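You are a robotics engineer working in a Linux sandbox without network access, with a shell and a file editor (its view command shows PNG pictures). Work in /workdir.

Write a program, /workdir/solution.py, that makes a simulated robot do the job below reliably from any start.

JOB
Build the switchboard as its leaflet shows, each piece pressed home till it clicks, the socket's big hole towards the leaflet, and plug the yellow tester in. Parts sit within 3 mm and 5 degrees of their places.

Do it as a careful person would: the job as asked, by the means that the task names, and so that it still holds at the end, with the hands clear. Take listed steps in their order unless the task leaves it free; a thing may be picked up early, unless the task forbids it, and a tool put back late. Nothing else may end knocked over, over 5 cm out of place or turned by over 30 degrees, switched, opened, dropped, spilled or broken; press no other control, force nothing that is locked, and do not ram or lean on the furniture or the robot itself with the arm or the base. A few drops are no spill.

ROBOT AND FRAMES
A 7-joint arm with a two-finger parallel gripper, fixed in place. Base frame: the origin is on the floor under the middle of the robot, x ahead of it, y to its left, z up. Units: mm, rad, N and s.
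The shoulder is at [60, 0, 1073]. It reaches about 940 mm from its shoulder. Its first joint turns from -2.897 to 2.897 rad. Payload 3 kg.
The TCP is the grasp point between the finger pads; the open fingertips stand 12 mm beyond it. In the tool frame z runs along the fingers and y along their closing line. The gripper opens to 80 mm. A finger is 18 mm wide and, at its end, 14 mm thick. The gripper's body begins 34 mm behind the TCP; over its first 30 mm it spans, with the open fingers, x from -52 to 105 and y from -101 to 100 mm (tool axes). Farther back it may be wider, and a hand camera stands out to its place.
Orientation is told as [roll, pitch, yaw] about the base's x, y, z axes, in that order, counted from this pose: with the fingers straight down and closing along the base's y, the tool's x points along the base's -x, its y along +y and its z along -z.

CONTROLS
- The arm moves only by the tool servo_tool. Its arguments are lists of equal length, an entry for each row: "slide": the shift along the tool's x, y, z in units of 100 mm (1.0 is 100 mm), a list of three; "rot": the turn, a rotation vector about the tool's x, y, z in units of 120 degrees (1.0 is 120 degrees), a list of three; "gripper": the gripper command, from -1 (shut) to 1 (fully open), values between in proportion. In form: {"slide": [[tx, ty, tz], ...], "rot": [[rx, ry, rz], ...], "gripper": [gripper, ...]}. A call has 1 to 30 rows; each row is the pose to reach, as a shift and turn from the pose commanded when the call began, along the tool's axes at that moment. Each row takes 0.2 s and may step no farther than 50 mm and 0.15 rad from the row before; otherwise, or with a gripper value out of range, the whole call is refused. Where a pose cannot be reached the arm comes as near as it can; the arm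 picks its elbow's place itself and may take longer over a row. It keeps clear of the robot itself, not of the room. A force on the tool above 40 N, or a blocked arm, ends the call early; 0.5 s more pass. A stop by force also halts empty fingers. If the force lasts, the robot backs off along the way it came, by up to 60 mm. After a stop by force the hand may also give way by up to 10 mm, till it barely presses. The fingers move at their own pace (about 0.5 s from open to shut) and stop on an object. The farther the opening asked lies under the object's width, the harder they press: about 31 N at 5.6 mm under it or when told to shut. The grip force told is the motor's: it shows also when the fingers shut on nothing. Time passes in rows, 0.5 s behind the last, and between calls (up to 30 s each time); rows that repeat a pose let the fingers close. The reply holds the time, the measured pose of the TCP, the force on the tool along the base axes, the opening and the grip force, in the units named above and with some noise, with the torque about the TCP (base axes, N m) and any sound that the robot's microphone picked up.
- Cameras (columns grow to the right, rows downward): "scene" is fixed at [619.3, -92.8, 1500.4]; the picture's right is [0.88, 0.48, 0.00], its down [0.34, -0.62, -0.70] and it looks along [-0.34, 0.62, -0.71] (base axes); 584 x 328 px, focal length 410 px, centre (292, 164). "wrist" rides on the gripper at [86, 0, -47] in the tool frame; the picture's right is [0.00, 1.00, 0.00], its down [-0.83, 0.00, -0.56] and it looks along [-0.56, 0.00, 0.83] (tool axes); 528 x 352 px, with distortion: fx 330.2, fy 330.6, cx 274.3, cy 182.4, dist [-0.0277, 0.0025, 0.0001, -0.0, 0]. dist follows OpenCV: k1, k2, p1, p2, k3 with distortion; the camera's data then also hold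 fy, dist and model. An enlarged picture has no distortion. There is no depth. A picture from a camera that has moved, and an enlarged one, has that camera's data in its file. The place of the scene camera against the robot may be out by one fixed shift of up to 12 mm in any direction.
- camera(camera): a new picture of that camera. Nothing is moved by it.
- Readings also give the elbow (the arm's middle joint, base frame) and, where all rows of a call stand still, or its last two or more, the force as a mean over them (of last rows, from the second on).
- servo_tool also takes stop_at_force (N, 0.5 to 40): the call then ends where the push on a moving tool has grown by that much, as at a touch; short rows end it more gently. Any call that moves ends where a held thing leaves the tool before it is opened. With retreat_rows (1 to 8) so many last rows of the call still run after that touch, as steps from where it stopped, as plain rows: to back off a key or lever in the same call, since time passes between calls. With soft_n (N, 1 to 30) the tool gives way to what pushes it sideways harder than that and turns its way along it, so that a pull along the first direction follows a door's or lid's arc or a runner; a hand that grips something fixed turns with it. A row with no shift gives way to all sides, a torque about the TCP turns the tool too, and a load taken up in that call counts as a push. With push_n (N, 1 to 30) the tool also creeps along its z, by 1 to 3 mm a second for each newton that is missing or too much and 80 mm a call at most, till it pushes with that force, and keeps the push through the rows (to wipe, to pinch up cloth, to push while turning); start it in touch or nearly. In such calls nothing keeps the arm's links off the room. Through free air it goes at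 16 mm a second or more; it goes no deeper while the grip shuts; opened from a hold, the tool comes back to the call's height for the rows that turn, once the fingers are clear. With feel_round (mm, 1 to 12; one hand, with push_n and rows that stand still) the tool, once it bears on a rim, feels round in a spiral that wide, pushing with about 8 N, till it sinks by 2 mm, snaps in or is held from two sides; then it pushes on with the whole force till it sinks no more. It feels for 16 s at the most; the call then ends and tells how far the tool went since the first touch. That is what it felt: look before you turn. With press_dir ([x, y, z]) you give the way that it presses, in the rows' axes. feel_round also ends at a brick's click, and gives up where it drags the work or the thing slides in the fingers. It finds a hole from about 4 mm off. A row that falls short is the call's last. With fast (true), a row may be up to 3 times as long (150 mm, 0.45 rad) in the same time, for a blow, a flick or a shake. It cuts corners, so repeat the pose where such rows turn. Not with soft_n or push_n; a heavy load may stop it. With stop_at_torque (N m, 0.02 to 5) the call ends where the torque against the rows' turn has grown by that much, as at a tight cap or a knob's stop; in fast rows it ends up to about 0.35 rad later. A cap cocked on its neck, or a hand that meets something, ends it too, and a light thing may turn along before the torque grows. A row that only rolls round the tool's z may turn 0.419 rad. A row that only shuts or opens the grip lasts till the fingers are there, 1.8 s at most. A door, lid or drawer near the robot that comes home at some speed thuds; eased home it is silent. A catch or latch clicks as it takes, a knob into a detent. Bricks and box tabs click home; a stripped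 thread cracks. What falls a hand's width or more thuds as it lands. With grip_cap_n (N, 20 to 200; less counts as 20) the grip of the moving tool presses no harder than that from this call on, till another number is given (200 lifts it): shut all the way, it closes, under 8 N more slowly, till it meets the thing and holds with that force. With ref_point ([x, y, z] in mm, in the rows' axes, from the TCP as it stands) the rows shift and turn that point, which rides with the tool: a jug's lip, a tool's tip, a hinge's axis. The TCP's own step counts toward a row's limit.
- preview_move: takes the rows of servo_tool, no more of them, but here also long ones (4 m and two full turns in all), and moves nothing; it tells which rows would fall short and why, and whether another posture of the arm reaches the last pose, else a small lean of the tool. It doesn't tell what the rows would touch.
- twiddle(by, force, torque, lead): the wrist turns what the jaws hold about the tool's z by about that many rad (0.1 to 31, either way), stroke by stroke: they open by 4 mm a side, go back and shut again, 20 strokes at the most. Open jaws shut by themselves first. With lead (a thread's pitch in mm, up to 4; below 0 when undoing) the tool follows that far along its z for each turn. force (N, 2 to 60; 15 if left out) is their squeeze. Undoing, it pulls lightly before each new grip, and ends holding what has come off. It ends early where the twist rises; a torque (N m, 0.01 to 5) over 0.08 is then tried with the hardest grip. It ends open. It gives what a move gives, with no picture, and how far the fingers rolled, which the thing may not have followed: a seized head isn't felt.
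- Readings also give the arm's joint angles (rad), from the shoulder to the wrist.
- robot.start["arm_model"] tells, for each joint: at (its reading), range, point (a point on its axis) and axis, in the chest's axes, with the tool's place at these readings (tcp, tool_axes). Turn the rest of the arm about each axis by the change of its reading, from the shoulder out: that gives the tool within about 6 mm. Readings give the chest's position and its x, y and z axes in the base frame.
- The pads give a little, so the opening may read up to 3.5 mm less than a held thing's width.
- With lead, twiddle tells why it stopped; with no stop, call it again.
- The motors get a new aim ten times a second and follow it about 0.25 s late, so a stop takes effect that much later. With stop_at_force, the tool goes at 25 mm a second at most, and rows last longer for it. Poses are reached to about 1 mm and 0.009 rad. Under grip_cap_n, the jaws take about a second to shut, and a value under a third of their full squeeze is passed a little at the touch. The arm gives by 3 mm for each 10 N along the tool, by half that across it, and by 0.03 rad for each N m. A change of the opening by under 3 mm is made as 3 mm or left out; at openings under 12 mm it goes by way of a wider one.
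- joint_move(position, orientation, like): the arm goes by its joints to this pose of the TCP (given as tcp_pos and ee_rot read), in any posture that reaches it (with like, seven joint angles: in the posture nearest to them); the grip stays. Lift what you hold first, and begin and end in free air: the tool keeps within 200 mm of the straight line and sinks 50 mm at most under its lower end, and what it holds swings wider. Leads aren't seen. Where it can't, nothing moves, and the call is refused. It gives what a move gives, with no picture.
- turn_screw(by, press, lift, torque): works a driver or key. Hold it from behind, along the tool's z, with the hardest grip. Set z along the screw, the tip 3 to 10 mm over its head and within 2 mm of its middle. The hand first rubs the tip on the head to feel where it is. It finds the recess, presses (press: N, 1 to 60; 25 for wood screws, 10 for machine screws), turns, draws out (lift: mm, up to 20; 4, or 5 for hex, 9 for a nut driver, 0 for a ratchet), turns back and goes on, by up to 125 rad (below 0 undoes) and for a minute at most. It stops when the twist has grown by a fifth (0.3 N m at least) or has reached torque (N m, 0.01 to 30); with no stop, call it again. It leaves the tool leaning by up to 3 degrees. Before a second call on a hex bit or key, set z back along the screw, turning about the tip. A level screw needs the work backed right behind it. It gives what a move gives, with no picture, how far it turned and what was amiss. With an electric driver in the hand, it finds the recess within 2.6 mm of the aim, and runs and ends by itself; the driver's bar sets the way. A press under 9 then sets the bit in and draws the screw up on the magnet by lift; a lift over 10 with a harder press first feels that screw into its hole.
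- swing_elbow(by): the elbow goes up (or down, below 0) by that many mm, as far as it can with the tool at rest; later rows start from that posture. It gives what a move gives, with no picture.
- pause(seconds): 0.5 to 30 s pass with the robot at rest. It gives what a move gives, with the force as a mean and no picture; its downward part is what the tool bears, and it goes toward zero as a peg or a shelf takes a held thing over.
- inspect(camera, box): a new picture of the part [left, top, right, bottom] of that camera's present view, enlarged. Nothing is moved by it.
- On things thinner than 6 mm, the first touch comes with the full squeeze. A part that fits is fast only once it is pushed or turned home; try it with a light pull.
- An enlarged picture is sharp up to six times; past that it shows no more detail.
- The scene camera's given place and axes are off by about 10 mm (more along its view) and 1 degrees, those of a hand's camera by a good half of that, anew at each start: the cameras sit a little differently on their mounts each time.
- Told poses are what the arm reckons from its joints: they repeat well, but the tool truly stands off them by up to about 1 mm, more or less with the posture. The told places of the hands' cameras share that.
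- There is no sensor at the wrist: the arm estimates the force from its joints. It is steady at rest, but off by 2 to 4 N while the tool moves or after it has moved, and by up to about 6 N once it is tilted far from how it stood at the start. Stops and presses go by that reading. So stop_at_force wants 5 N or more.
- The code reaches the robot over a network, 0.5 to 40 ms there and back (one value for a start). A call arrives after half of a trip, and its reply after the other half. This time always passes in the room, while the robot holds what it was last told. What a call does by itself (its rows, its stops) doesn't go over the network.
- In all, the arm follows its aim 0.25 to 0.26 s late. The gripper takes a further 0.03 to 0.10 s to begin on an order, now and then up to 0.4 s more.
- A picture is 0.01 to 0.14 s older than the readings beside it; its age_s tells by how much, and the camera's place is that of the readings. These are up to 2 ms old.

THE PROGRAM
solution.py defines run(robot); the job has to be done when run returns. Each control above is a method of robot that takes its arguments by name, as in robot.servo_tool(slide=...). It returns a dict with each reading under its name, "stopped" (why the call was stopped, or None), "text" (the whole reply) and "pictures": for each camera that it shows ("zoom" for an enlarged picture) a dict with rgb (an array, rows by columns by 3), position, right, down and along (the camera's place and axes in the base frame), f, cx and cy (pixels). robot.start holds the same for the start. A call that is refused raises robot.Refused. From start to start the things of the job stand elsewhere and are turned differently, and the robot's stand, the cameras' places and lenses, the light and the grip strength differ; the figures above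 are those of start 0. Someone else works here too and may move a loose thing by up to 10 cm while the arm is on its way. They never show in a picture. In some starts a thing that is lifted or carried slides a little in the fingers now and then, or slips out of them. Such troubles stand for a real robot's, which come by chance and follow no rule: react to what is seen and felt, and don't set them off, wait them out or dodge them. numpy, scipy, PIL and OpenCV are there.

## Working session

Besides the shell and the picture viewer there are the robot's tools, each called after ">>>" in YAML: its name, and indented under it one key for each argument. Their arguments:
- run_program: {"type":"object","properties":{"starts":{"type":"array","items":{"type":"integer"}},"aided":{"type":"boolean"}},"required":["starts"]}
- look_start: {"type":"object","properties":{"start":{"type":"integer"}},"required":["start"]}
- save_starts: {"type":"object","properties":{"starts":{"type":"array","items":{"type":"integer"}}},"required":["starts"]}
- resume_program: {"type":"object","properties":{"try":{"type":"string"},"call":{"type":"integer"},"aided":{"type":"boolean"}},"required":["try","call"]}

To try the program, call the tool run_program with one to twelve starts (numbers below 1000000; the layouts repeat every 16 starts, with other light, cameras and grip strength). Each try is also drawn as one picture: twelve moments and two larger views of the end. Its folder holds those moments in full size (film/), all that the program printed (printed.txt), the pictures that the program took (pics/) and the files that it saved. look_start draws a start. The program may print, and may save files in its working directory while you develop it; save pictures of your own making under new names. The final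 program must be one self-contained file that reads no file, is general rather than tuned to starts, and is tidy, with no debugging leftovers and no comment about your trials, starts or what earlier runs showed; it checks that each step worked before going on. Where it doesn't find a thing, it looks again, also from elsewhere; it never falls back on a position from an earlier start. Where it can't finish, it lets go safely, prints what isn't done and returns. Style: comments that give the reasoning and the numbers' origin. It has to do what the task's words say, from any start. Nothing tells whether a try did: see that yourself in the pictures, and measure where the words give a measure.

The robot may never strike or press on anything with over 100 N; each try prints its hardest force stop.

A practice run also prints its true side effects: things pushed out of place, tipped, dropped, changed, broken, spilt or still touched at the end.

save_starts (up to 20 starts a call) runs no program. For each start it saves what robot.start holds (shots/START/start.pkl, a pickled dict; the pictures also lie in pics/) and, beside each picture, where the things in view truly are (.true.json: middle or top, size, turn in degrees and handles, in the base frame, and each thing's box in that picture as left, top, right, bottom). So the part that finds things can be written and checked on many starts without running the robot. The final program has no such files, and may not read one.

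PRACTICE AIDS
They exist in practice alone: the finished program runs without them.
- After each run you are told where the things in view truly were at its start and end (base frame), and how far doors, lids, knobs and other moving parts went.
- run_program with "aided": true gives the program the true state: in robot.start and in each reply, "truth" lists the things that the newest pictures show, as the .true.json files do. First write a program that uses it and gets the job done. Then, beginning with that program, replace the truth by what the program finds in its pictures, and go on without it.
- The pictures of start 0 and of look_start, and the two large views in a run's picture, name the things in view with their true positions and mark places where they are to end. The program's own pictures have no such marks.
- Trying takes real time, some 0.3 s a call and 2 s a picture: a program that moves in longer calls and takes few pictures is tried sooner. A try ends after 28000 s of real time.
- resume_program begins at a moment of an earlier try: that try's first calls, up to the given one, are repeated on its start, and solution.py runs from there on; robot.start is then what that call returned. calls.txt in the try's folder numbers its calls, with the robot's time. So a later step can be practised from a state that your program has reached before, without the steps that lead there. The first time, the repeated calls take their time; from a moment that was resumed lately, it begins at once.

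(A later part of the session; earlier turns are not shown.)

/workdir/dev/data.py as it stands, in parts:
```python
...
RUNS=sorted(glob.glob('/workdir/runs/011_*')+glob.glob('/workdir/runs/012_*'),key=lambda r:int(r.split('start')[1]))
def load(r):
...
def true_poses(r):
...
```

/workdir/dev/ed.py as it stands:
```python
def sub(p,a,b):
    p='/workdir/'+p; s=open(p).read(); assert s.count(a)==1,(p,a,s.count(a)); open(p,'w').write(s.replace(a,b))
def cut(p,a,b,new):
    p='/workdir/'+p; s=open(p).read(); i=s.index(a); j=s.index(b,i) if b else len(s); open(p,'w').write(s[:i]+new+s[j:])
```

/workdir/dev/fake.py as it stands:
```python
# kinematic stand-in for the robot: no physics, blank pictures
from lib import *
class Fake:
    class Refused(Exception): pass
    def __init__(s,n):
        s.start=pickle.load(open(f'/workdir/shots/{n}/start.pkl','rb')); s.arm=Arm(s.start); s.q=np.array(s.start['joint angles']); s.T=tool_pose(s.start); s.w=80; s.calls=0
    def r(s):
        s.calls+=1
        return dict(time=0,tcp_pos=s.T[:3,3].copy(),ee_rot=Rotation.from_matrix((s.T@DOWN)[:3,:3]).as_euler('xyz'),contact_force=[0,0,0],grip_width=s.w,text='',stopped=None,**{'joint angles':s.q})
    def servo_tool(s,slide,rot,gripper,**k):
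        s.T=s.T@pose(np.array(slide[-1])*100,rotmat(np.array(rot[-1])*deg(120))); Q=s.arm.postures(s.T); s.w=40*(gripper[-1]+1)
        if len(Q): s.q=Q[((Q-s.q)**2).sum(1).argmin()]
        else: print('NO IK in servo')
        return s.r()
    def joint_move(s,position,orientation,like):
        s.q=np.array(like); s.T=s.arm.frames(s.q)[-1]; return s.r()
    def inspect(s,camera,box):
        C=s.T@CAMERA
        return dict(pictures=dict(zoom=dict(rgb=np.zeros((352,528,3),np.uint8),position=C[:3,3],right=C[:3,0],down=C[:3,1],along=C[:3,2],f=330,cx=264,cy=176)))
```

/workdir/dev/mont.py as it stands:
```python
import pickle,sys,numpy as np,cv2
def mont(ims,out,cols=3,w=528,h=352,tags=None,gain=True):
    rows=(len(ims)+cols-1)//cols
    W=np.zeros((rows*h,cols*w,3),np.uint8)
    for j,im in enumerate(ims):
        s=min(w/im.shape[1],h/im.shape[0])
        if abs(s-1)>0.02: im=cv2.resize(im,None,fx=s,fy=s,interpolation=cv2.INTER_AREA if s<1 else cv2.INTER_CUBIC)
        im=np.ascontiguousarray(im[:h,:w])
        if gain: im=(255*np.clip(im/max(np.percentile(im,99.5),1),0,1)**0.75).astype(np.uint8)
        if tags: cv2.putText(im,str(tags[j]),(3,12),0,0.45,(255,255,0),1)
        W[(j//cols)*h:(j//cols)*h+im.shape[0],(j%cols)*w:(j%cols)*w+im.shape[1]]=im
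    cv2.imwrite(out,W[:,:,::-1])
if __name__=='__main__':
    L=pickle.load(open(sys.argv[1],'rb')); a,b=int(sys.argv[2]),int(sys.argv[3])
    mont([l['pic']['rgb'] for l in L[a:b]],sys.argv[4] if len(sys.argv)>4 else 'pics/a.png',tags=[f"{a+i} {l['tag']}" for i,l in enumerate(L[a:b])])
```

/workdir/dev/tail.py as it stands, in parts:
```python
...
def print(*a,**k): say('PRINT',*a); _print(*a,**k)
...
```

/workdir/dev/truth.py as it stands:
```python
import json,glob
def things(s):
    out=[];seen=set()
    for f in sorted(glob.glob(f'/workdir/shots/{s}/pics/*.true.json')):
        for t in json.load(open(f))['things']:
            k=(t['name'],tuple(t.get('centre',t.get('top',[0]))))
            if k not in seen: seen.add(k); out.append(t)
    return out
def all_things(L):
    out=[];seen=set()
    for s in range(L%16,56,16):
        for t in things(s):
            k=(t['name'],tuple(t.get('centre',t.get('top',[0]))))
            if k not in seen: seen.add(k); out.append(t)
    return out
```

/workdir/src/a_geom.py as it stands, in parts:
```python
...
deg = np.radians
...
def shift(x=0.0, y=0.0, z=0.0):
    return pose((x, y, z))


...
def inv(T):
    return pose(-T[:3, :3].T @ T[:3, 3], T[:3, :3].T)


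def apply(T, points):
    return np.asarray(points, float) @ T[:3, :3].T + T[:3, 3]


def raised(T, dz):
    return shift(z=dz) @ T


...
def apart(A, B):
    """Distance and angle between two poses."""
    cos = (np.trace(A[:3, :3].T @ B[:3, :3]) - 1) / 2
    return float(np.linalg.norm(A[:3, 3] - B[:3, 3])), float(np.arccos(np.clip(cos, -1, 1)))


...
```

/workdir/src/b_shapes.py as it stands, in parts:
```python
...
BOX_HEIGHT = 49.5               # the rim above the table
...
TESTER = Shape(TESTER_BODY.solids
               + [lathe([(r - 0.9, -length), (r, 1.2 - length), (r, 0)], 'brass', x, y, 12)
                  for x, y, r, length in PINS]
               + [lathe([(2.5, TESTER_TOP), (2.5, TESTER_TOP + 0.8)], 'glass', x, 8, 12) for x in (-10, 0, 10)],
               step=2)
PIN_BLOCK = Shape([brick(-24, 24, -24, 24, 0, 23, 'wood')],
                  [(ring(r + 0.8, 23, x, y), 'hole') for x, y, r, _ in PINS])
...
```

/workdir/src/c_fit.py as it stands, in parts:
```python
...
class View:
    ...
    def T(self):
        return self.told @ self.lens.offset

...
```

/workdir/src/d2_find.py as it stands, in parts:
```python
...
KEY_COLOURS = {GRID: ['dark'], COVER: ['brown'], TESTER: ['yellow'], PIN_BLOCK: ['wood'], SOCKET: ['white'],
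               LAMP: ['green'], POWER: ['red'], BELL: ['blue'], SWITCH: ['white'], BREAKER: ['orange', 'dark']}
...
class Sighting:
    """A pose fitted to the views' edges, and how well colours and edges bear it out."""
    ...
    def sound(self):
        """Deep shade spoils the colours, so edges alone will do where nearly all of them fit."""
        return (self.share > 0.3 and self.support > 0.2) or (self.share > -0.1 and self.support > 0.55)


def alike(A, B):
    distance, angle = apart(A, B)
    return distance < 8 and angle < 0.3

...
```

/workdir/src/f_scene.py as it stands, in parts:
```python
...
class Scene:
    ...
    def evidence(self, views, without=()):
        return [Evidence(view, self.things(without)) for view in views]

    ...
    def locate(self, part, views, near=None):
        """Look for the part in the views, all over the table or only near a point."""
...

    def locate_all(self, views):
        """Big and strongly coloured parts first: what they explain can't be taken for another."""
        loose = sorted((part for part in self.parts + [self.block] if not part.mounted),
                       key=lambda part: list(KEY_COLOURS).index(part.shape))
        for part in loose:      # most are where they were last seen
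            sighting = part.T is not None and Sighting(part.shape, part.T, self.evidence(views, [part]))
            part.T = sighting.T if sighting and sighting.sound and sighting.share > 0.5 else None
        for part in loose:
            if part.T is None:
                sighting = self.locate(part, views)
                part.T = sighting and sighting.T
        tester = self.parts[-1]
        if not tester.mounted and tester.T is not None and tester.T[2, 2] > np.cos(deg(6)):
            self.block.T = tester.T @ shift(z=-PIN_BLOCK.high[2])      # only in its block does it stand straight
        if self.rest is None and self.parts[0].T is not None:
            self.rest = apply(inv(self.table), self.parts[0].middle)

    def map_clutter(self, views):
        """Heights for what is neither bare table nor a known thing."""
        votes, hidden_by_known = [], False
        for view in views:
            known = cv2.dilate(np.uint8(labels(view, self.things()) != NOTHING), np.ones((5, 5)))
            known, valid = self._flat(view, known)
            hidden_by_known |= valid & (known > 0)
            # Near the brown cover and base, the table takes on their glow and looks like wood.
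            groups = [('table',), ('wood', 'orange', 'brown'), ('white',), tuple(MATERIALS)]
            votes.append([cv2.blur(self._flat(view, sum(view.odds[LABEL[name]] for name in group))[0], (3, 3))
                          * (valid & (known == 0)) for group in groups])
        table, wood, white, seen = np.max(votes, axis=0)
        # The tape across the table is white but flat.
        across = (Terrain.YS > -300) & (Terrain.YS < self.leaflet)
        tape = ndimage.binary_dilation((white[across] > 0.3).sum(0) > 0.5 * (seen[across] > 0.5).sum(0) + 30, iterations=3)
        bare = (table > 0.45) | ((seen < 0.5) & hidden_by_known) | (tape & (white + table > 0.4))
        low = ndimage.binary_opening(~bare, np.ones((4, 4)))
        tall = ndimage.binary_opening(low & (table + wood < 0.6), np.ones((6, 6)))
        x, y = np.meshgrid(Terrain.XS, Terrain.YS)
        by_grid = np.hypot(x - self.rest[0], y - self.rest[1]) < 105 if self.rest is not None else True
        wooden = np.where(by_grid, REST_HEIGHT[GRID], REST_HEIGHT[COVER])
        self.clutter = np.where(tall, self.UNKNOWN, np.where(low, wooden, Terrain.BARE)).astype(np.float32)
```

```bash
cd /workdir; ls runs; ls runs/014_start3; cat runs/014_start3/verbose.txt | head -230; cat dev/lib.py dev/t_plan.py dev/data.py
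```

```text
002_start1
003_start1
004_start1
005_start1
006_start10
007_start6
010_start0
010_start3
011_start0
011_start1
011_start2
011_start3
011_start4
011_start5
011_start6
011_start7
012_start24
012_start25
012_start26
012_start27
012_start28
012_start29
012_start30
012_start31
013_start30
014_start3
calls.txt
film
film.png
log.pkl
ov_009.jpg
ov_010.jpg
ov_011.jpg
ov_012.jpg
ov_013.jpg
ov_020.jpg
ov_021.jpg
ov_028.jpg
ov_029.jpg
ov_030.jpg
ov_031.jpg
ov_032.jpg
ov_033.jpg
ov_034.jpg
ov_035.jpg
ov_036.jpg
ov_037.jpg
ov_038.jpg
ov_045.jpg
ov_046.jpg
ov_047.jpg
ov_048.jpg
ov_049.jpg
ov_050.jpg
ov_051.jpg
ov_052.jpg
ov_053.jpg
ov_054.jpg
ov_055.jpg
ov_056.jpg
ov_057.jpg
ov_058.jpg
ov_059.jpg
ov_060.jpg
ov_061.jpg
ov_062.jpg
ov_063.jpg
ov_064.jpg
ov_077.jpg
ov_079.jpg
pics
printed.txt
solution.py
states.pkl
verbose.txt
28 p8 MAP missing ['tester']
28 p8 --- state
28 p8 PICK circuit breaker [-77. 129.  10.] tilt 86 y w45 l20 d6.5 o59
37 p9  confirm 0.5mm 1.3d
44 p9  w 44.0
44 p9 LAY [-125. -231.   10.]
50 p10  inhand [-0.5 -0.   0.2] [ 0.2 -6.  -0.7] sup 0.67
54 p10  feel short [0.2 0.1 3.1] STOP
56 p10 --- state
56 p10 PICK grid [-212.  -27.   17.] tilt 0 x w48 l0 d5 o52
63 p11  confirm 0.6mm 0.0d
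70 p11  w 46.9
70 p11 MOUNT
78 p12  inhand [-2.9 -0.   4. ] [-0.2 -8.8 -0. ] sup 0.52 [0.4 0.3 0.6] 0.65
82 p12  feel short [ 0.9 -0.   7.2] STOP
83 p12  HEARD  snap
83 p12  STOPPED stopped in row 8: it sank and bears again, or is held from two sides; the commanded pose is now the measured one
84 p12  press {'feel_round': 3} [ 0.7 -2.2 -9.1] clicks 1
86 p12 --- state
86 p12 PICK first light switch [ -17. -117.   11.] tilt 84 y w45 l-14 d6.5 o59
92 p13  confirm 0.0mm 0.0d
92 p13  w 59.0
92 p13 PRINT Looking again: the first light switch is not where it was
92 p13 BACKOUT
111 p19 MAP missing []
111 p19 --- state
111 p19 PICK first light switch [ -17. -118.   10.] tilt 83 y w45 l-7 d6.5 o59
114 p20  confirm 0.9mm 2.3d
121 p20  w 44.0
121 p20 LAY [ -12. -127.    2.]
127 p21  inhand [ 2.1 -0.  -2.9] [-0.3 -2.9 -0.2] sup 0.62
131 p21  feel short [0.  0.  6.1] STOP
131 p21 PRINT Looking again: the first light switch met something on its way to the table
131 p21 BACKOUT
141 p21  feel short [ 0.9 -0.2  3.4] STOP
163 p27 MAP missing []
163 p27 --- state
163 p27 PICK first light switch [  16. -128.   10.] tilt 85 y w45 l7 d19 o59
173 p28  confirm 1.1mm 1.5d
180 p28  w 44.4
180 p28 LAY [  52. -171.   10.]
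182 p29  inhand [ 1.  -0.  -0.4] [-0.7  0.6 -0.6] sup 0.60
185 p29  feel short [-0.3  0.1  3.2] STOP
187 p29 --- state
187 p29 PICK first light switch [  45. -155.   12.] tilt 86 y w45 l40 d6.5 o59
196 p30  confirm 2.5mm 1.2d
203 p30  w 44.2
203 p30 LAY [  48. -158.    2.]
209 p31  inhand [-1.6 -0.  -1.1] [-0.2 -5.5 -0.1] sup 0.70
213 p31  feel short [-0.  -0.6  3.6] STOP
215 p31 --- state
215 p31 PICK first light switch [  48. -157.   19.] tilt 0 y w45 l0 d6.5 o59
218 p32  confirm 4.4mm 0.6d
225 p32  w 44.0
225 p32 MOUNT
233 p33  inhand [-0.7  0.   0.9] [-0.1  0.1 -0. ] sup 0.71 [ 0.2 -0.2  0.2] 0.83
237 p33  feel short [ 0.1 -0.5  8.5] STOP
238 p33  HEARD  snap
238 p33  STOPPED stopped in row 8: it sank and bears again, or is held from two sides; the commanded pose is now the measured one
239 p33  press {'feel_round': 3} [-0.1  0.2 -7.3] clicks 2
241 p33 --- state
241 p33 PICK second light switch [ 130. -187.   11.] tilt 83 y w45 l-14 d19 o59
245 p34  confirm 1.7mm 3.4d
250 p34  w 44.4
250 p34 LAY [ 101. -216.    2.]
254 p35  inhand [0.  0.  0.1] [ 0.6 -0.2  0.5] sup 0.71
258 p35  feel short [-0.4  0.4  2.7] STOP
260 p35 --- state
260 p35 PICK second light switch [ 101. -216.   18.] tilt 0 y w45 l0 d6.5 o59
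265 p36  confirm 1.1mm 0.2d
272 p36  w 44.2
272 p36 MOUNT
280 p37  inhand [0.  0.  1.8] [0.5 0.2 0.1] sup 0.72 [ 0.2 -0.1  0.2] 0.81
284 p37  feel short [ 0.1 -0.5  8.4] STOP
285 p37  HEARD  snap
285 p37  STOPPED stopped in row 8: it sank and bears again, or is held from two sides; the commanded pose is now the measured one
286 p37  press {'feel_round': 3} [-0.2  0.  -7.3] clicks 3
288 p37 --- state
288 p37 PICK bell button [-55.  72.  10.] tilt 85 y w45 l7 d6.5 o59
293 p38  confirm 1.0mm 1.3d
300 p38  w 44.0
300 p38 LAY [-104. -172.   10.]
304 p38  HEARD  thud
304 p38  STOPPED stopped in row 3: the held thing left the tool; the commanded pose is now the measured one
304 p38 PRINT Looking again: a move was stopped: stopped in row 3: the held thing left the tool; the commanded pose is now the measured one
304 p38 BACKOUT
325 p44 MAP missing []
325 p44 --- state
325 p44 PICK bell button [-102. -198.   11.] tilt 85 y w42 l-30 d10 o56
330 p45  confirm 1.6mm 0.9d
337 p45  w 40.9
337 p45 LAY [  73. -212.    2.]
343 p46  inhand [ 0.7 -0.  -0.5] [-0.2 -1.3 -0.6] sup 0.72
347 p46  feel short [ 0.6 -0.4  2.5] STOP
349 p46 --- state
349 p46 PICK bell button [  73. -211.   18.] tilt 0 y w45 l0 d6.5 o59
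353 p47  confirm 0.9mm 0.1d
360 p47  w 44.2
360 p47 MOUNT
368 p48  inhand [-0.5  0.  -0.1] [ 0.1 -0.2  0.1] sup 0.75 [ 0.3 -0.1  0.2] 0.80
372 p48  feel short [ 0.7 -0.1 12.9] STOP
373 p48  HEARD  snap
373 p48  STOPPED stopped in row 8: it sank and bears again, or is held from two sides; the commanded pose is now the measured one
374 p48  press {'feel_round': 3} [ -0.1  -0.2 -12.1] clicks 4
376 p48 --- state
376 p48 PICK circuit breaker [-135. -245.   11.] tilt 80 y w45 l-7 d16 o59
382 p49  confirm 0.5mm 2.4d
389 p49  w 44.4
389 p49 LAY [-135. -241.    2.]
393 p50  inhand [-0.3 -0.  -0.7] [ 0.3 -1.6 -0.2] sup 0.57
397 p50  feel short [ 0.1 -0.3  3.2] STOP
399 p50 --- state
399 p50 PICK circuit breaker [-135. -241.   18.] tilt 0 y w45 l0 d6.5 o59
404 p51  confirm 1.9mm 0.6d
411 p51  w 44.2
411 p51 MOUNT
420 p52  inhand [-0.2  0.   0.4] [0.2 1.9 0.1] sup 0.79 [ 0.3 -0.2  0.1] 0.79
424 p52  feel short [ 0.1 -0.6 15.3] STOP
425 p52  HEARD  snap
425 p52  STOPPED stopped in row 8: it sank and bears again, or is held from two sides; the commanded pose is now the measured one
426 p52  press {'feel_round': 3} [  0.8   0.3 -14.5] clicks 5
428 p52 --- state
428 p52 PICK pilot lamp [ 123. -103.   10.] tilt 87 y w45 l-14 d19 o59
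432 p53  confirm 1.5mm 0.5d
439 p53  w 44.4
439 p53 LAY [ 102. -156.    2.]
444 p54  inhand [ 0.1  0.  -0.4] [-0.  -2.9  0.2] sup 0.78
448 p54  feel short [-0.1 -0.3  1.5] STOP
450 p54 --- state
450 p54 PICK pilot lamp [ 102. -156.   17.] tilt 0 y w45 l0 d6.5 o59
455 p55  confirm 1.8mm 0.4d
462 p55  w 45.1
462 p55 MOUNT
472 p56  inhand [0.6 0.  4.4] [-0.2 -0.5  0. ] sup 0.80 [ 0.3 -0.   0.3] 0.78
476 p56  feel short [0.5 0.2 7.8] STOP
477 p56  HEARD  snap
477 p56  STOPPED stopped in row 8: it sank and bears again, or is held from two sides; the commanded pose is now the measured one
478 p56  press {'feel_round': 3} [ 0.5 -0.4 -8.1] clicks 6
480 p56 --- state
480 p56 PICK power switch [ -27. -224.   11.] tilt 83 y w45 l-14 d19 o59
484 p57  confirm 0.8mm 1.4d
491 p57  w 44.2
491 p57 LAY [ -19. -186.    2.]
495 p58  inhand [-0.6  0.  -0.5] [ 0.6 -2.6  0.1] sup 0.75
499 p58  feel short [1.  0.3 2.4] STOP
501 p58 --- state
501 p58 PICK power switch [ -19. -186.   18.] tilt 0 y w45 l0 d6.5 o59
505 p59  confirm 1.0mm 0.3d
512 p59  w 44.2
512 p59 MOUNT
519 p60  inhand [0.4 0.  0.1] [-0.1 -0.4 -0.1] sup 0.76 [ 0.3 -0.1  0.2] 0.75
523 p60  feel short [ 0.2 -0.4  8.1] STOP
524 p60  HEARD  snap
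524 p60  STOPPED stopped in row 8: it sank and bears again, or is held from two sides; the commanded pose is now the measured one
525 p60  press {'feel_round': 3} [ 0.1  0.5 -6.5] clicks 7
527 p60 --- state
527 p60 PICK socket [ 13. 110.  14.] tilt 1 y w45 l-7 d6.5 o59
530 p61  confirm 0.9mm 1.4d
537 p61  w 44.7
537 p61 MOUNT
545 p62  inhand [ 0.1 -0.   0. ] [-0.   0.3 -0.1] sup 0.84 [0.3 0.1 0.3] 0.87
550 p62  HEARD  snap
551 p62  press {'soft_n': 3} [-0.4  0.2 -1.1] clicks 8
553 p62 --- state
553 p62 PICK cover [256. -89.   9.] tilt 5 y w22 l0 d5.5 o36
557 p63  confirm 1.2mm 1.4d
564 p63  w 21.8
564 p63 MOUNT
572 p64  inhand [ 0.  -0.   0.3] [ 0.6 -0.9  0.2] sup 0.75 [ 0.5 -0.2  0. ] 0.65
576 p64  feel short [0.  0.6 9.6] STOP
578 p64 PRESS
584 p64  feel short [ 0.4 -0.2  4.5] STOP
585 p64  HEARD  snap
586 p64  press {} [ 0.1 -0.5 -1.2] clicks 9
587 p64 --- state
587 p64 PRINT Looking again: there is no way to take the tester
587 p64 BACKOUT
606 p70 MAP missing []
606 p70 --- state
606 p70 PRINT Looking again: there is no way to take the tester
606 p70 BACKOUT
625 p76 MAP missing []
625 p76 --- state
625 p76 DRAG tester [136. 128.  24.] tilt 168 [40. -4.  0.]
630 p77  confirm 0.8mm 1.3d
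632 p77  feel short [ 0.5 -0.1  4.7] STOP
643 p79  examine [166. 126.  25.] tilt 168
643 p79 PRINT Looking again: the tester is not where it was
643 p79 BACKOUT
661 p85 MAP missing []
661 p85 --- state
661 p85 PRINT Looking again: there is no way to take the tester
661 p85 BACKOUT
680 p91 MAP missing []
680 p91 --- state
680 p91 PRINT Looking again: there is no way to take the tester
680 p91 BACKOUT
699 p97 MAP missing []
699 p97 --- state
699 p97 PRINT Looking again: there is no way to take the tester
699 p97 BACKOUT
718 p103 MAP missing []
718 p103 --- state
718 p103 PRINT Looking again: there is no way to take the tester
718 p103 BACKOUT
737 p109 MAP missing []
737 p109 --- state
737 p109 PRINT Looking again: there is no way to take the tester
737 p109 BACKOUT
756 p115 MAP missing []
756 p115 --- state
756 p115 PRINT Looking again: there is no way to take the tester
756 p115 PRINT Not done: tester
import glob,sys,pickle,json,os
sys.path.insert(0,'/workdir/dev')
for f in sorted(glob.glob('/workdir/src/*.py')): exec(compile(open(f).read(),f,'exec'))
from mont import mont
np.set_printoptions(precision=3,suppress=True,linewidth=170)
def overlay(v,things,k=1,others=()):
    im=(255*np.clip(v.rgb/max(np.percentile(v.rgb,99.5),1),0,1)**0.75).astype(np.uint8)
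    if k!=1: im=cv2.resize(im,None,fx=k,fy=k,interpolation=cv2.INTER_CUBIC)
    im=np.ascontiguousarray(im)
    for s,T in things:
        i=seen_edges(v,s,T,[t for t in things if t[1] is not T]+list(others))
        h=s.tangents[i]*s.lengths[i,None]*0.25
        for a,b in zip(v.project(apply(T,s.points[i]-h)),v.project(apply(T,s.points[i]+h))):
            cv2.line(im,tuple((((a+.5)*k-.5)*16).astype(int).tolist()),tuple((((b+.5)*k-.5)*16).astype(int).tolist()),(255,0,255),1,cv2.LINE_AA,4)
    return im
PAL=np.array([(150,150,0),(255,150,80),(140,50,30),(30,30,30),(255,255,255),(0,0,255),(0,200,0),(255,0,0),(255,255,0),(255,0,255)],np.float32)
def classes(v): return np.einsum('kij,kc->ijc',np.array(v.odds[:10]),PAL).astype(np.uint8)
def crop(v,things,p,r=45,size=220,others=()):
    im=overlay(v,things,3,others); c=(v.project(np.array(p))+.5)*3; h=r*float(v.scale(np.array(p)))*3
    M=np.array([[size/2/h,0,size/2-c[0]*size/2/h],[0,size/2/h,size/2-c[1]*size/2/h]])
    return cv2.warpAffine(im,M,(size,size),flags=cv2.INTER_LINEAR)
def runlog(r):
    L=pickle.load(open(f'/workdir/runs/{r}/log.pkl','rb')); out=[]
    for e in L:
        lens=Lens(); lens.error=L[-1]['lens'].copy(); lens.freeze()
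        v=View(e['pic'],lens,[(FINGER,e['T']@T) for T in finger_poses(e['opening'])]); v.e=e; out.append(v)
    return out
def runscene(r,call=None):
    S=pickle.load(open(f'/workdir/runs/{r}/states.pkl','rb')); st=S[max(k for k in S if call is None or k<=call)]
    s=Scene(st['scene']['board']); s.__dict__.update(st['scene']); s.clutter=s.clutter.astype(np.float32)
    for p,d in zip(s.parts+[s.block],st['parts']): p.__dict__.update(d)
    return s
from fake import *
from data import *
import time
sel=[int(a) for a in sys.argv[1:] if a.isdigit()]
def scene_of(r):
    n,views,B,lens=load(r); S=Scene(B); S.wall,S.leaflet,S.clutter,S.rest=pickle.load(open(r+'/room.pkl','rb'))
    tr=[(nm,T) for nm,T,_ in true_poses(r)]
    for p,(nm,T) in zip(S.parts+[S.block],pickle.load(open(r+'/found.pkl','rb'))):
        p.T=T
        if T is None or (p.shape is TESTER and n in (3,25)): p.T=dict(tr).get(nm)
    return n,S
def show(m): g=m.grip; return f"{m.part.name[:3]}:{'M' if m.mounts else 'L' if m.goal[2,2]<.9 else 'U'}{np.degrees(g.lean):.0f}/{m.cost:.0f} "
if __name__=='__main__':
  for r in RUNS:
    if sel and int(r.split('start')[1]) not in sel: continue
    n,S=scene_of(r); J=Job(Fake(n)); J.eyes.scene=S; t0=time.time(); out=[f'{n}: ']
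    def carry(m):
        m.part.T=landed(m.part.shape,m.goal); m.part.mounted=m.mounts
        if not m.mounts or m.cost>4.5: out.append(show(m))
    def drag(p,tool,way): p.T=pose(way)@p.T; out.append(f'{p.name[:3]}:DRAG{(way@S.board[:3,:3])[:2].round()} ')
    J.carry_out=carry; J.handler.drag=drag
    try:
        for k in range(26):
            if all(p.mounted for p in S.parts): break
            J.next_step()()
        else: out.append('**LOOP**')
    except Trouble as t: out.append('**'+str(t))
    print(''.join(out),round(time.time()-t0),flush=True)
from lib import *
import truth
RUNS=sorted(glob.glob('/workdir/runs/011_*')+glob.glob('/workdir/runs/012_*'),key=lambda r:int(r.split('start')[1]))
def load(r):
    n=int(r.split('start')[1]); L=pickle.load(open(r+'/log.pkl','rb')); lens=Lens()
    views=[View(e['pic'],lens,[(FINGER,e['T']@T) for T in finger_poses(e['opening'])]) for e in L]
    c=r+'/cal.pkl'
    if os.path.exists(c): B,lens.error=pickle.load(open(c,'rb'))
    else:
        f,sc=find_box(views[0],770,views[0].on_level(views[0].centre,770),250)
        f=calibrate(views,f,lens); B=f.T; print(n,'sup',round(f.support,2),B[:3,3].round(1),round(np.degrees(heading(B[:3,0])),2),lens.error)
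        pickle.dump((B,lens.error),open(c,'wb'))
    return n,views,B,lens
if __name__=='__main__':
    for r in RUNS:
        if os.path.exists(r+'/cal.pkl'): os.remove(r+'/cal.pkl')
        load(r)
SH={'module grid':GRID,'light switch':SWITCH,'bell button':BELL,'circuit breaker':BREAKER,'pilot lamp module':LAMP,'power switch':POWER,'three-pin module':SOCKET,'cover plate':COVER,'socket tester':TESTER,'pin block':PIN_BLOCK}
def true_poses(r):
    c=r+'/true.pkl'
    if os.path.exists(c): return pickle.load(open(c,'rb'))
    n,views,B,lens=load(r); out=[]
    for t in truth.all_things(n):
        if t['name'] not in SH: continue
        s=SH[t['name']]
        if any(nm==t['name'] and np.linalg.norm(apply(T,s.middle)-t['centre'])<8 for nm,T,_ in out): continue
        yaw,tilt=deg(t['yaw']),deg(t['tilt'])
        if tilt==0: Rs=[turn('z',yaw)]
        elif s in (COVER,) or (s is TESTER and tilt<1): Rs=[pose(R=rotmat([tilt*np.cos(a),tilt*np.sin(a),0]))@turn('z',yaw) for a in deg(np.arange(0,360,30))]
        elif s is TESTER: Rs=[turn('z',a)@turn('y',tilt)@turn('z',b) for a in deg(np.arange(0,360,30)) for b in deg(np.arange(0,360,45))]
        else: Rs=[turn('z',yaw+a)@turn('y',k*tilt) for a in (0,np.pi) for k in (1,-1)]
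        fits=[]
        near=sorted([v for v in views if v.shows(np.array(t['centre']),15) and not hidden(np.array([t['centre']])+[0,0,10],v.eye,[(BOX,B)]+v.screens)[0]],key=lambda v:-v.scale(np.array(t['centre'])))[:4]
        for R in Rs:
            f=Fit(s,pose(t['centre'])@R@pose(-s.middle),(1.5,1.5,1.5,.15,.15,.15) if s is TESTER else (1.5,1.5,1.5,.03,.03,.03)); fit_edges([f],near,(3,1.5,1),[(BOX,B)]); fits.append(f)
        f=max(fits,key=lambda f:f.support); out.append((t['name'],f.T,f.support))
        print(n,t['name'],t['tilt'],round(f.support,2),len(near),f.strayed()[:3].round(1),end='; ') if f.support<0.5 else None
    pickle.dump(out,open(c,'wb')); return out
```

View /workdir/start0/pics/000_scene.png

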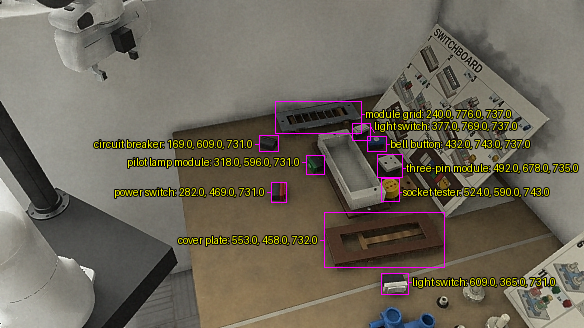

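```bash
cd /workdir/dev; cat > /tmp/tt.py <<'E'
import sys; sys.path.insert(0,'/workdir/dev')
from data import *
for r in RUNS:
    n,views,B,lens=load(r); tb=raised(B,-BOX_HEIGHT)
    out=[]
    for t in truth.all_things(n):
        if t['name'] in('socket tester','pin block'): out.append((t['name'],apply(inv(tb),t['centre']).round(),t['tilt']))
    tr=dict((nm,T) for nm,T,_ in true_poses(r)); T=tr.get('socket tester')
    print(n,n%16,out[:2], None if T is None else (inv(tb)@T)[:3,2].round(2))
E
python /tmp/tt.py; cat truth.py t_tester.py
```

```text
0 0 [('socket tester', array([98., 68., 22.]), 12), ('pin block', array([ 88., 110.,  10.]), 0)] [-0.06 -0.21  0.98]
1 1 [('socket tester', array([ 79., -85.,  21.]), 90), ('socket tester', array([ 80., -85.,  21.]), 90)] [-0.91  0.42  0.  ]
2 2 [('socket tester', array([58., 79., 20.]), 90)] [-1.   -0.07  0.03]
3 3 [('socket tester', array([137., 130.,  21.]), 28), ('socket tester', array([136., 129.,  21.]), 28)] [-0.49 -0.08  0.87]
4 4 [('socket tester', array([84., 94., 26.]), 0)] [-0.02 -0.01  1.  ]
5 5 [('socket tester', array([81., 75., 24.]), 5), ('pin block', array([ 96., 114.,  10.]), 0)] [-0.01 -0.09  1.  ]
6 6 [('socket tester', array([ 7., 81., 25.]), 0), ('pin block', array([ 7., 81.,  9.]), 0)] [-0.02 -0.01  1.  ]
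7 7 [('socket tester', array([ 154., -105.,   21.]), 90), ('pin block', array([ 91., 115.,  10.]), 0)] [0.64 0.77 0.01]
24 8 [('socket tester', array([139.,  76.,  20.]), 90)] [1.   0.06 0.01]
25 9 [('socket tester', array([247.,  88.,  28.]), 90)] [ 0.1  -0.99  0.01]
26 10 [('socket tester', array([142., 125.,  25.]), 0), ('socket tester', array([143., 125.,  25.]), 0)] [-0.  0.  1.]
27 11 [('socket tester', array([-119.,   68.,   20.]), 15)] [ 0.07 -0.26  0.96]
28 12 [('socket tester', array([100., 122.,  26.]), 0)] [-0.01  0.    1.  ]
29 13 [('socket tester', array([102.,  79.,  26.]), 0)] [-0. -0.  1.]
30 14 [('socket tester', array([ 103., -167.,   20.]), 90), ('pin block', array([ 90., 115.,  10.]), 0)] [ 0.94 -0.34  0.01]
31 15 [('socket tester', array([ 138., -196.,   21.]), 90)] [ 0.81 -0.58  0.03]
import json,glob
def things(s):
    out=[];seen=set()
    for f in sorted(glob.glob(f'/workdir/shots/{s}/pics/*.true.json')):
        for t in json.load(open(f))['things']:
            k=(t['name'],tuple(t.get('centre',t.get('top',[0]))))
            if k not in seen: seen.add(k); out.append(t)
    return out
def all_things(L):
    out=[];seen=set()
    for s in range(L%16,56,16):
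        for t in things(s):
            k=(t['name'],tuple(t.get('centre',t.get('top',[0]))))
            if k not in seen: seen.add(k); out.append(t)
    return out
from t_plan import *
for r in RUNS:
    n=int(r.split('start')[1])
    if sel and n not in sel: continue
    n,S=scene_of(r); _,views,B,lens=load(r); S.white=box_white(views,B)
    for v in views: classify(v,S.white)
    p=S.parts[9]; t=[t for t in truth.all_things(n) if t['name']=='socket tester'][0]
    for q in S.parts[1:8]+[S.block]: q.T=None
    t0=time.time(); s=S.locate(p,views); dt=time.time()-t0
    if not s: print(n,'NONE'); continue
    m=apply(s.T,TESTER.middle)
    print(n,(m-t['centre']).round(),'tilt',np.degrees(np.arccos(s.T[2,2])).round(),t['tilt'],'share %.2f sup %.2f'%(s.share,s.support),round(dt))
    vs=sorted([v for v in views if v.shows(m,25) and not hidden(m[None]+[0,0,8],v.eye,[(BOX,B)]+v.screens)[0]],key=lambda v:-v.scale(m))
    cv2.imwrite(r+'/tester.png',np.hstack([crop(v,[(TESTER,s.T)],m,36,200) for v in (vs+vs)[:2]])[...,::-1])
```

```bash
cd /workdir/dev; cp -r ../src ../src_bak1; cat > /tmp/e1.py <<'E'
from ed import *
# ---- scene: doubtful parts, block rule
cut('../src/f_scene.py','    def locate_all(self, views):','    def map_clutter(self, views):','''    def locate_all(self, views):
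        """Place all loose parts; gives those that want a closer look.

        Big and strongly coloured parts come first: what they explain can't be taken for another.
        """
        loose = sorted((part for part in self.parts + [self.block] if not part.mounted),
                       key=lambda part: list(KEY_COLOURS).index(part.shape))
        for part in loose:      # most are where they were last seen
            sighting = part.T is not None and Sighting(part.shape, part.T, self.evidence(views, [part]))
            part.T = sighting.T if sighting and sighting.sure else None
        doubtful = []
        for part in loose:
            if part.T is None:
                sighting = self.locate(part, views)
                part.T = sighting and sighting.T
                if sighting and part is not self.block and (part.shape is TESTER or not sighting.sure):
                    doubtful.append(part)
        if self.rest is None and self.parts[0].T is not None:
            self.rest = apply(inv(self.table), self.parts[0].middle)
        return doubtful

    def infer_block(self):
        """A tester that stands straight is in its block, and hides most of it."""
        tester, block = self.parts[-1], self.block
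        if (not tester.mounted and tester.T is not None and tester.T[2, 2] > np.cos(deg(6))
                and (block.T is None or apart(block.T, tester.T)[0] < 35)):
            block.T = tester.T @ shift(z=-PIN_BLOCK.high[2])

''')
sub('../src/d2_find.py','''        return (self.share > 0.3 and self.support > 0.2) or (self.share > -0.1 and self.support > 0.55)
''','''        return (self.share > 0.3 and self.support > 0.2) or (self.share > -0.1 and self.support > 0.55)

    @property
    def sure(self):
        return self.share > 0.4 and self.support > 0.35
''')
E
python /tmp/e1.py; cat ed.py; cat t_scene.py fake.py
```

```text
def sub(p,a,b):
    p='/workdir/'+p; s=open(p).read(); assert s.count(a)==1,(p,a,s.count(a)); open(p,'w').write(s.replace(a,b))
def cut(p,a,b,new):
    p='/workdir/'+p; s=open(p).read(); i=s.index(a); j=s.index(b,i) if b else len(s); open(p,'w').write(s[:i]+new+s[j:])
from data import *
import time
NM={v:k for k,v in SH.items()}
sel=[int(a) for a in sys.argv[1:]]
def hmap(t):
    h=t.heights; im=cv2.applyColorMap(np.uint8(np.clip(h,0,80)*3+15),cv2.COLORMAP_TURBO)[...,::-1].copy(); im[h<-10]=255
    return im[(Terrain.YS>-380)&(Terrain.YS<210)][:,(Terrain.XS>-340)&(Terrain.XS<480)][::-1]
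if __name__=='__main__':
  for r in RUNS:
    n,views,B,lens=load(r)
    if sel and n not in sel: continue
    t0=time.time(); S=Scene(B); S.white=box_white(views,B)
    for v in views: classify(v,S.white)
    S.find_walls(views); S.locate_all(views); S.map_clutter(views); line=f'{n}: wall {S.wall} leaf {S.leaflet} '
    tr=true_poses(r)
    for p in S.parts+[S.block]:
        if p.T is None: line+=f'NO {p.name} '; continue
        shape=p.shape
        errs=[(np.linalg.norm(apply(T,shape.middle)-p.middle),min(np.degrees(apart(T@turn('z',a),p.T)[1]) for a in ((0,) if shape in (GRID,SOCKET,TESTER,PIN_BLOCK) else (0,np.pi)))) for nm,T,_ in tr if SH[nm] is shape]
        e=min(errs) if errs else (0,0)
        if e[0]>3 or e[1]>6: line+=f'{p.name} {e[0]:.0f}mm {e[1]:.0f}d; '
    print(line,round(time.time()-t0))
    cv2.imwrite(r+'/map.png',hmap(S.terrain()))
    pickle.dump([(NM[p.shape],p.T) for p in S.parts+[S.block]],open(r+'/found.pkl','wb'))
    pickle.dump((S.wall,S.leaflet,S.clutter,S.rest),open(r+'/room.pkl','wb'))
# kinematic stand-in for the robot: no physics, blank pictures
from lib import *
class Fake:
    class Refused(Exception): pass
    def __init__(s,n):
        s.start=pickle.load(open(f'/workdir/shots/{n}/start.pkl','rb')); s.arm=Arm(s.start); s.q=np.array(s.start['joint angles']); s.T=tool_pose(s.start); s.w=80; s.calls=0
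    def r(s):
        s.calls+=1
        return dict(time=0,tcp_pos=s.T[:3,3].copy(),ee_rot=Rotation.from_matrix((s.T@DOWN)[:3,:3]).as_euler('xyz'),contact_force=[0,0,0],grip_width=s.w,text='',stopped=None,**{'joint angles':s.q})
    def servo_tool(s,slide,rot,gripper,**k):
        s.T=s.T@pose(np.array(slide[-1])*100,rotmat(np.array(rot[-1])*deg(120))); Q=s.arm.postures(s.T); s.w=40*(gripper[-1]+1)
        if len(Q): s.q=Q[((Q-s.q)**2).sum(1).argmin()]
        else: print('NO IK in servo')
        return s.r()
    def joint_move(s,position,orientation,like):
        s.q=np.array(like); s.T=s.arm.frames(s.q)[-1]; return s.r()
    def inspect(s,camera,box):
        C=s.T@CAMERA
        return dict(pictures=dict(zoom=dict(rgb=np.zeros((352,528,3),np.uint8),position=C[:3,3],right=C[:3,0],down=C[:3,1],along=C[:3,2],f=330,cx=264,cy=176)))Traceback (most recent call last):
  File "/tmp/e1.py", line 1, in <module>
    from ed import *
ModuleNotFoundError: No module named 'ed'
```

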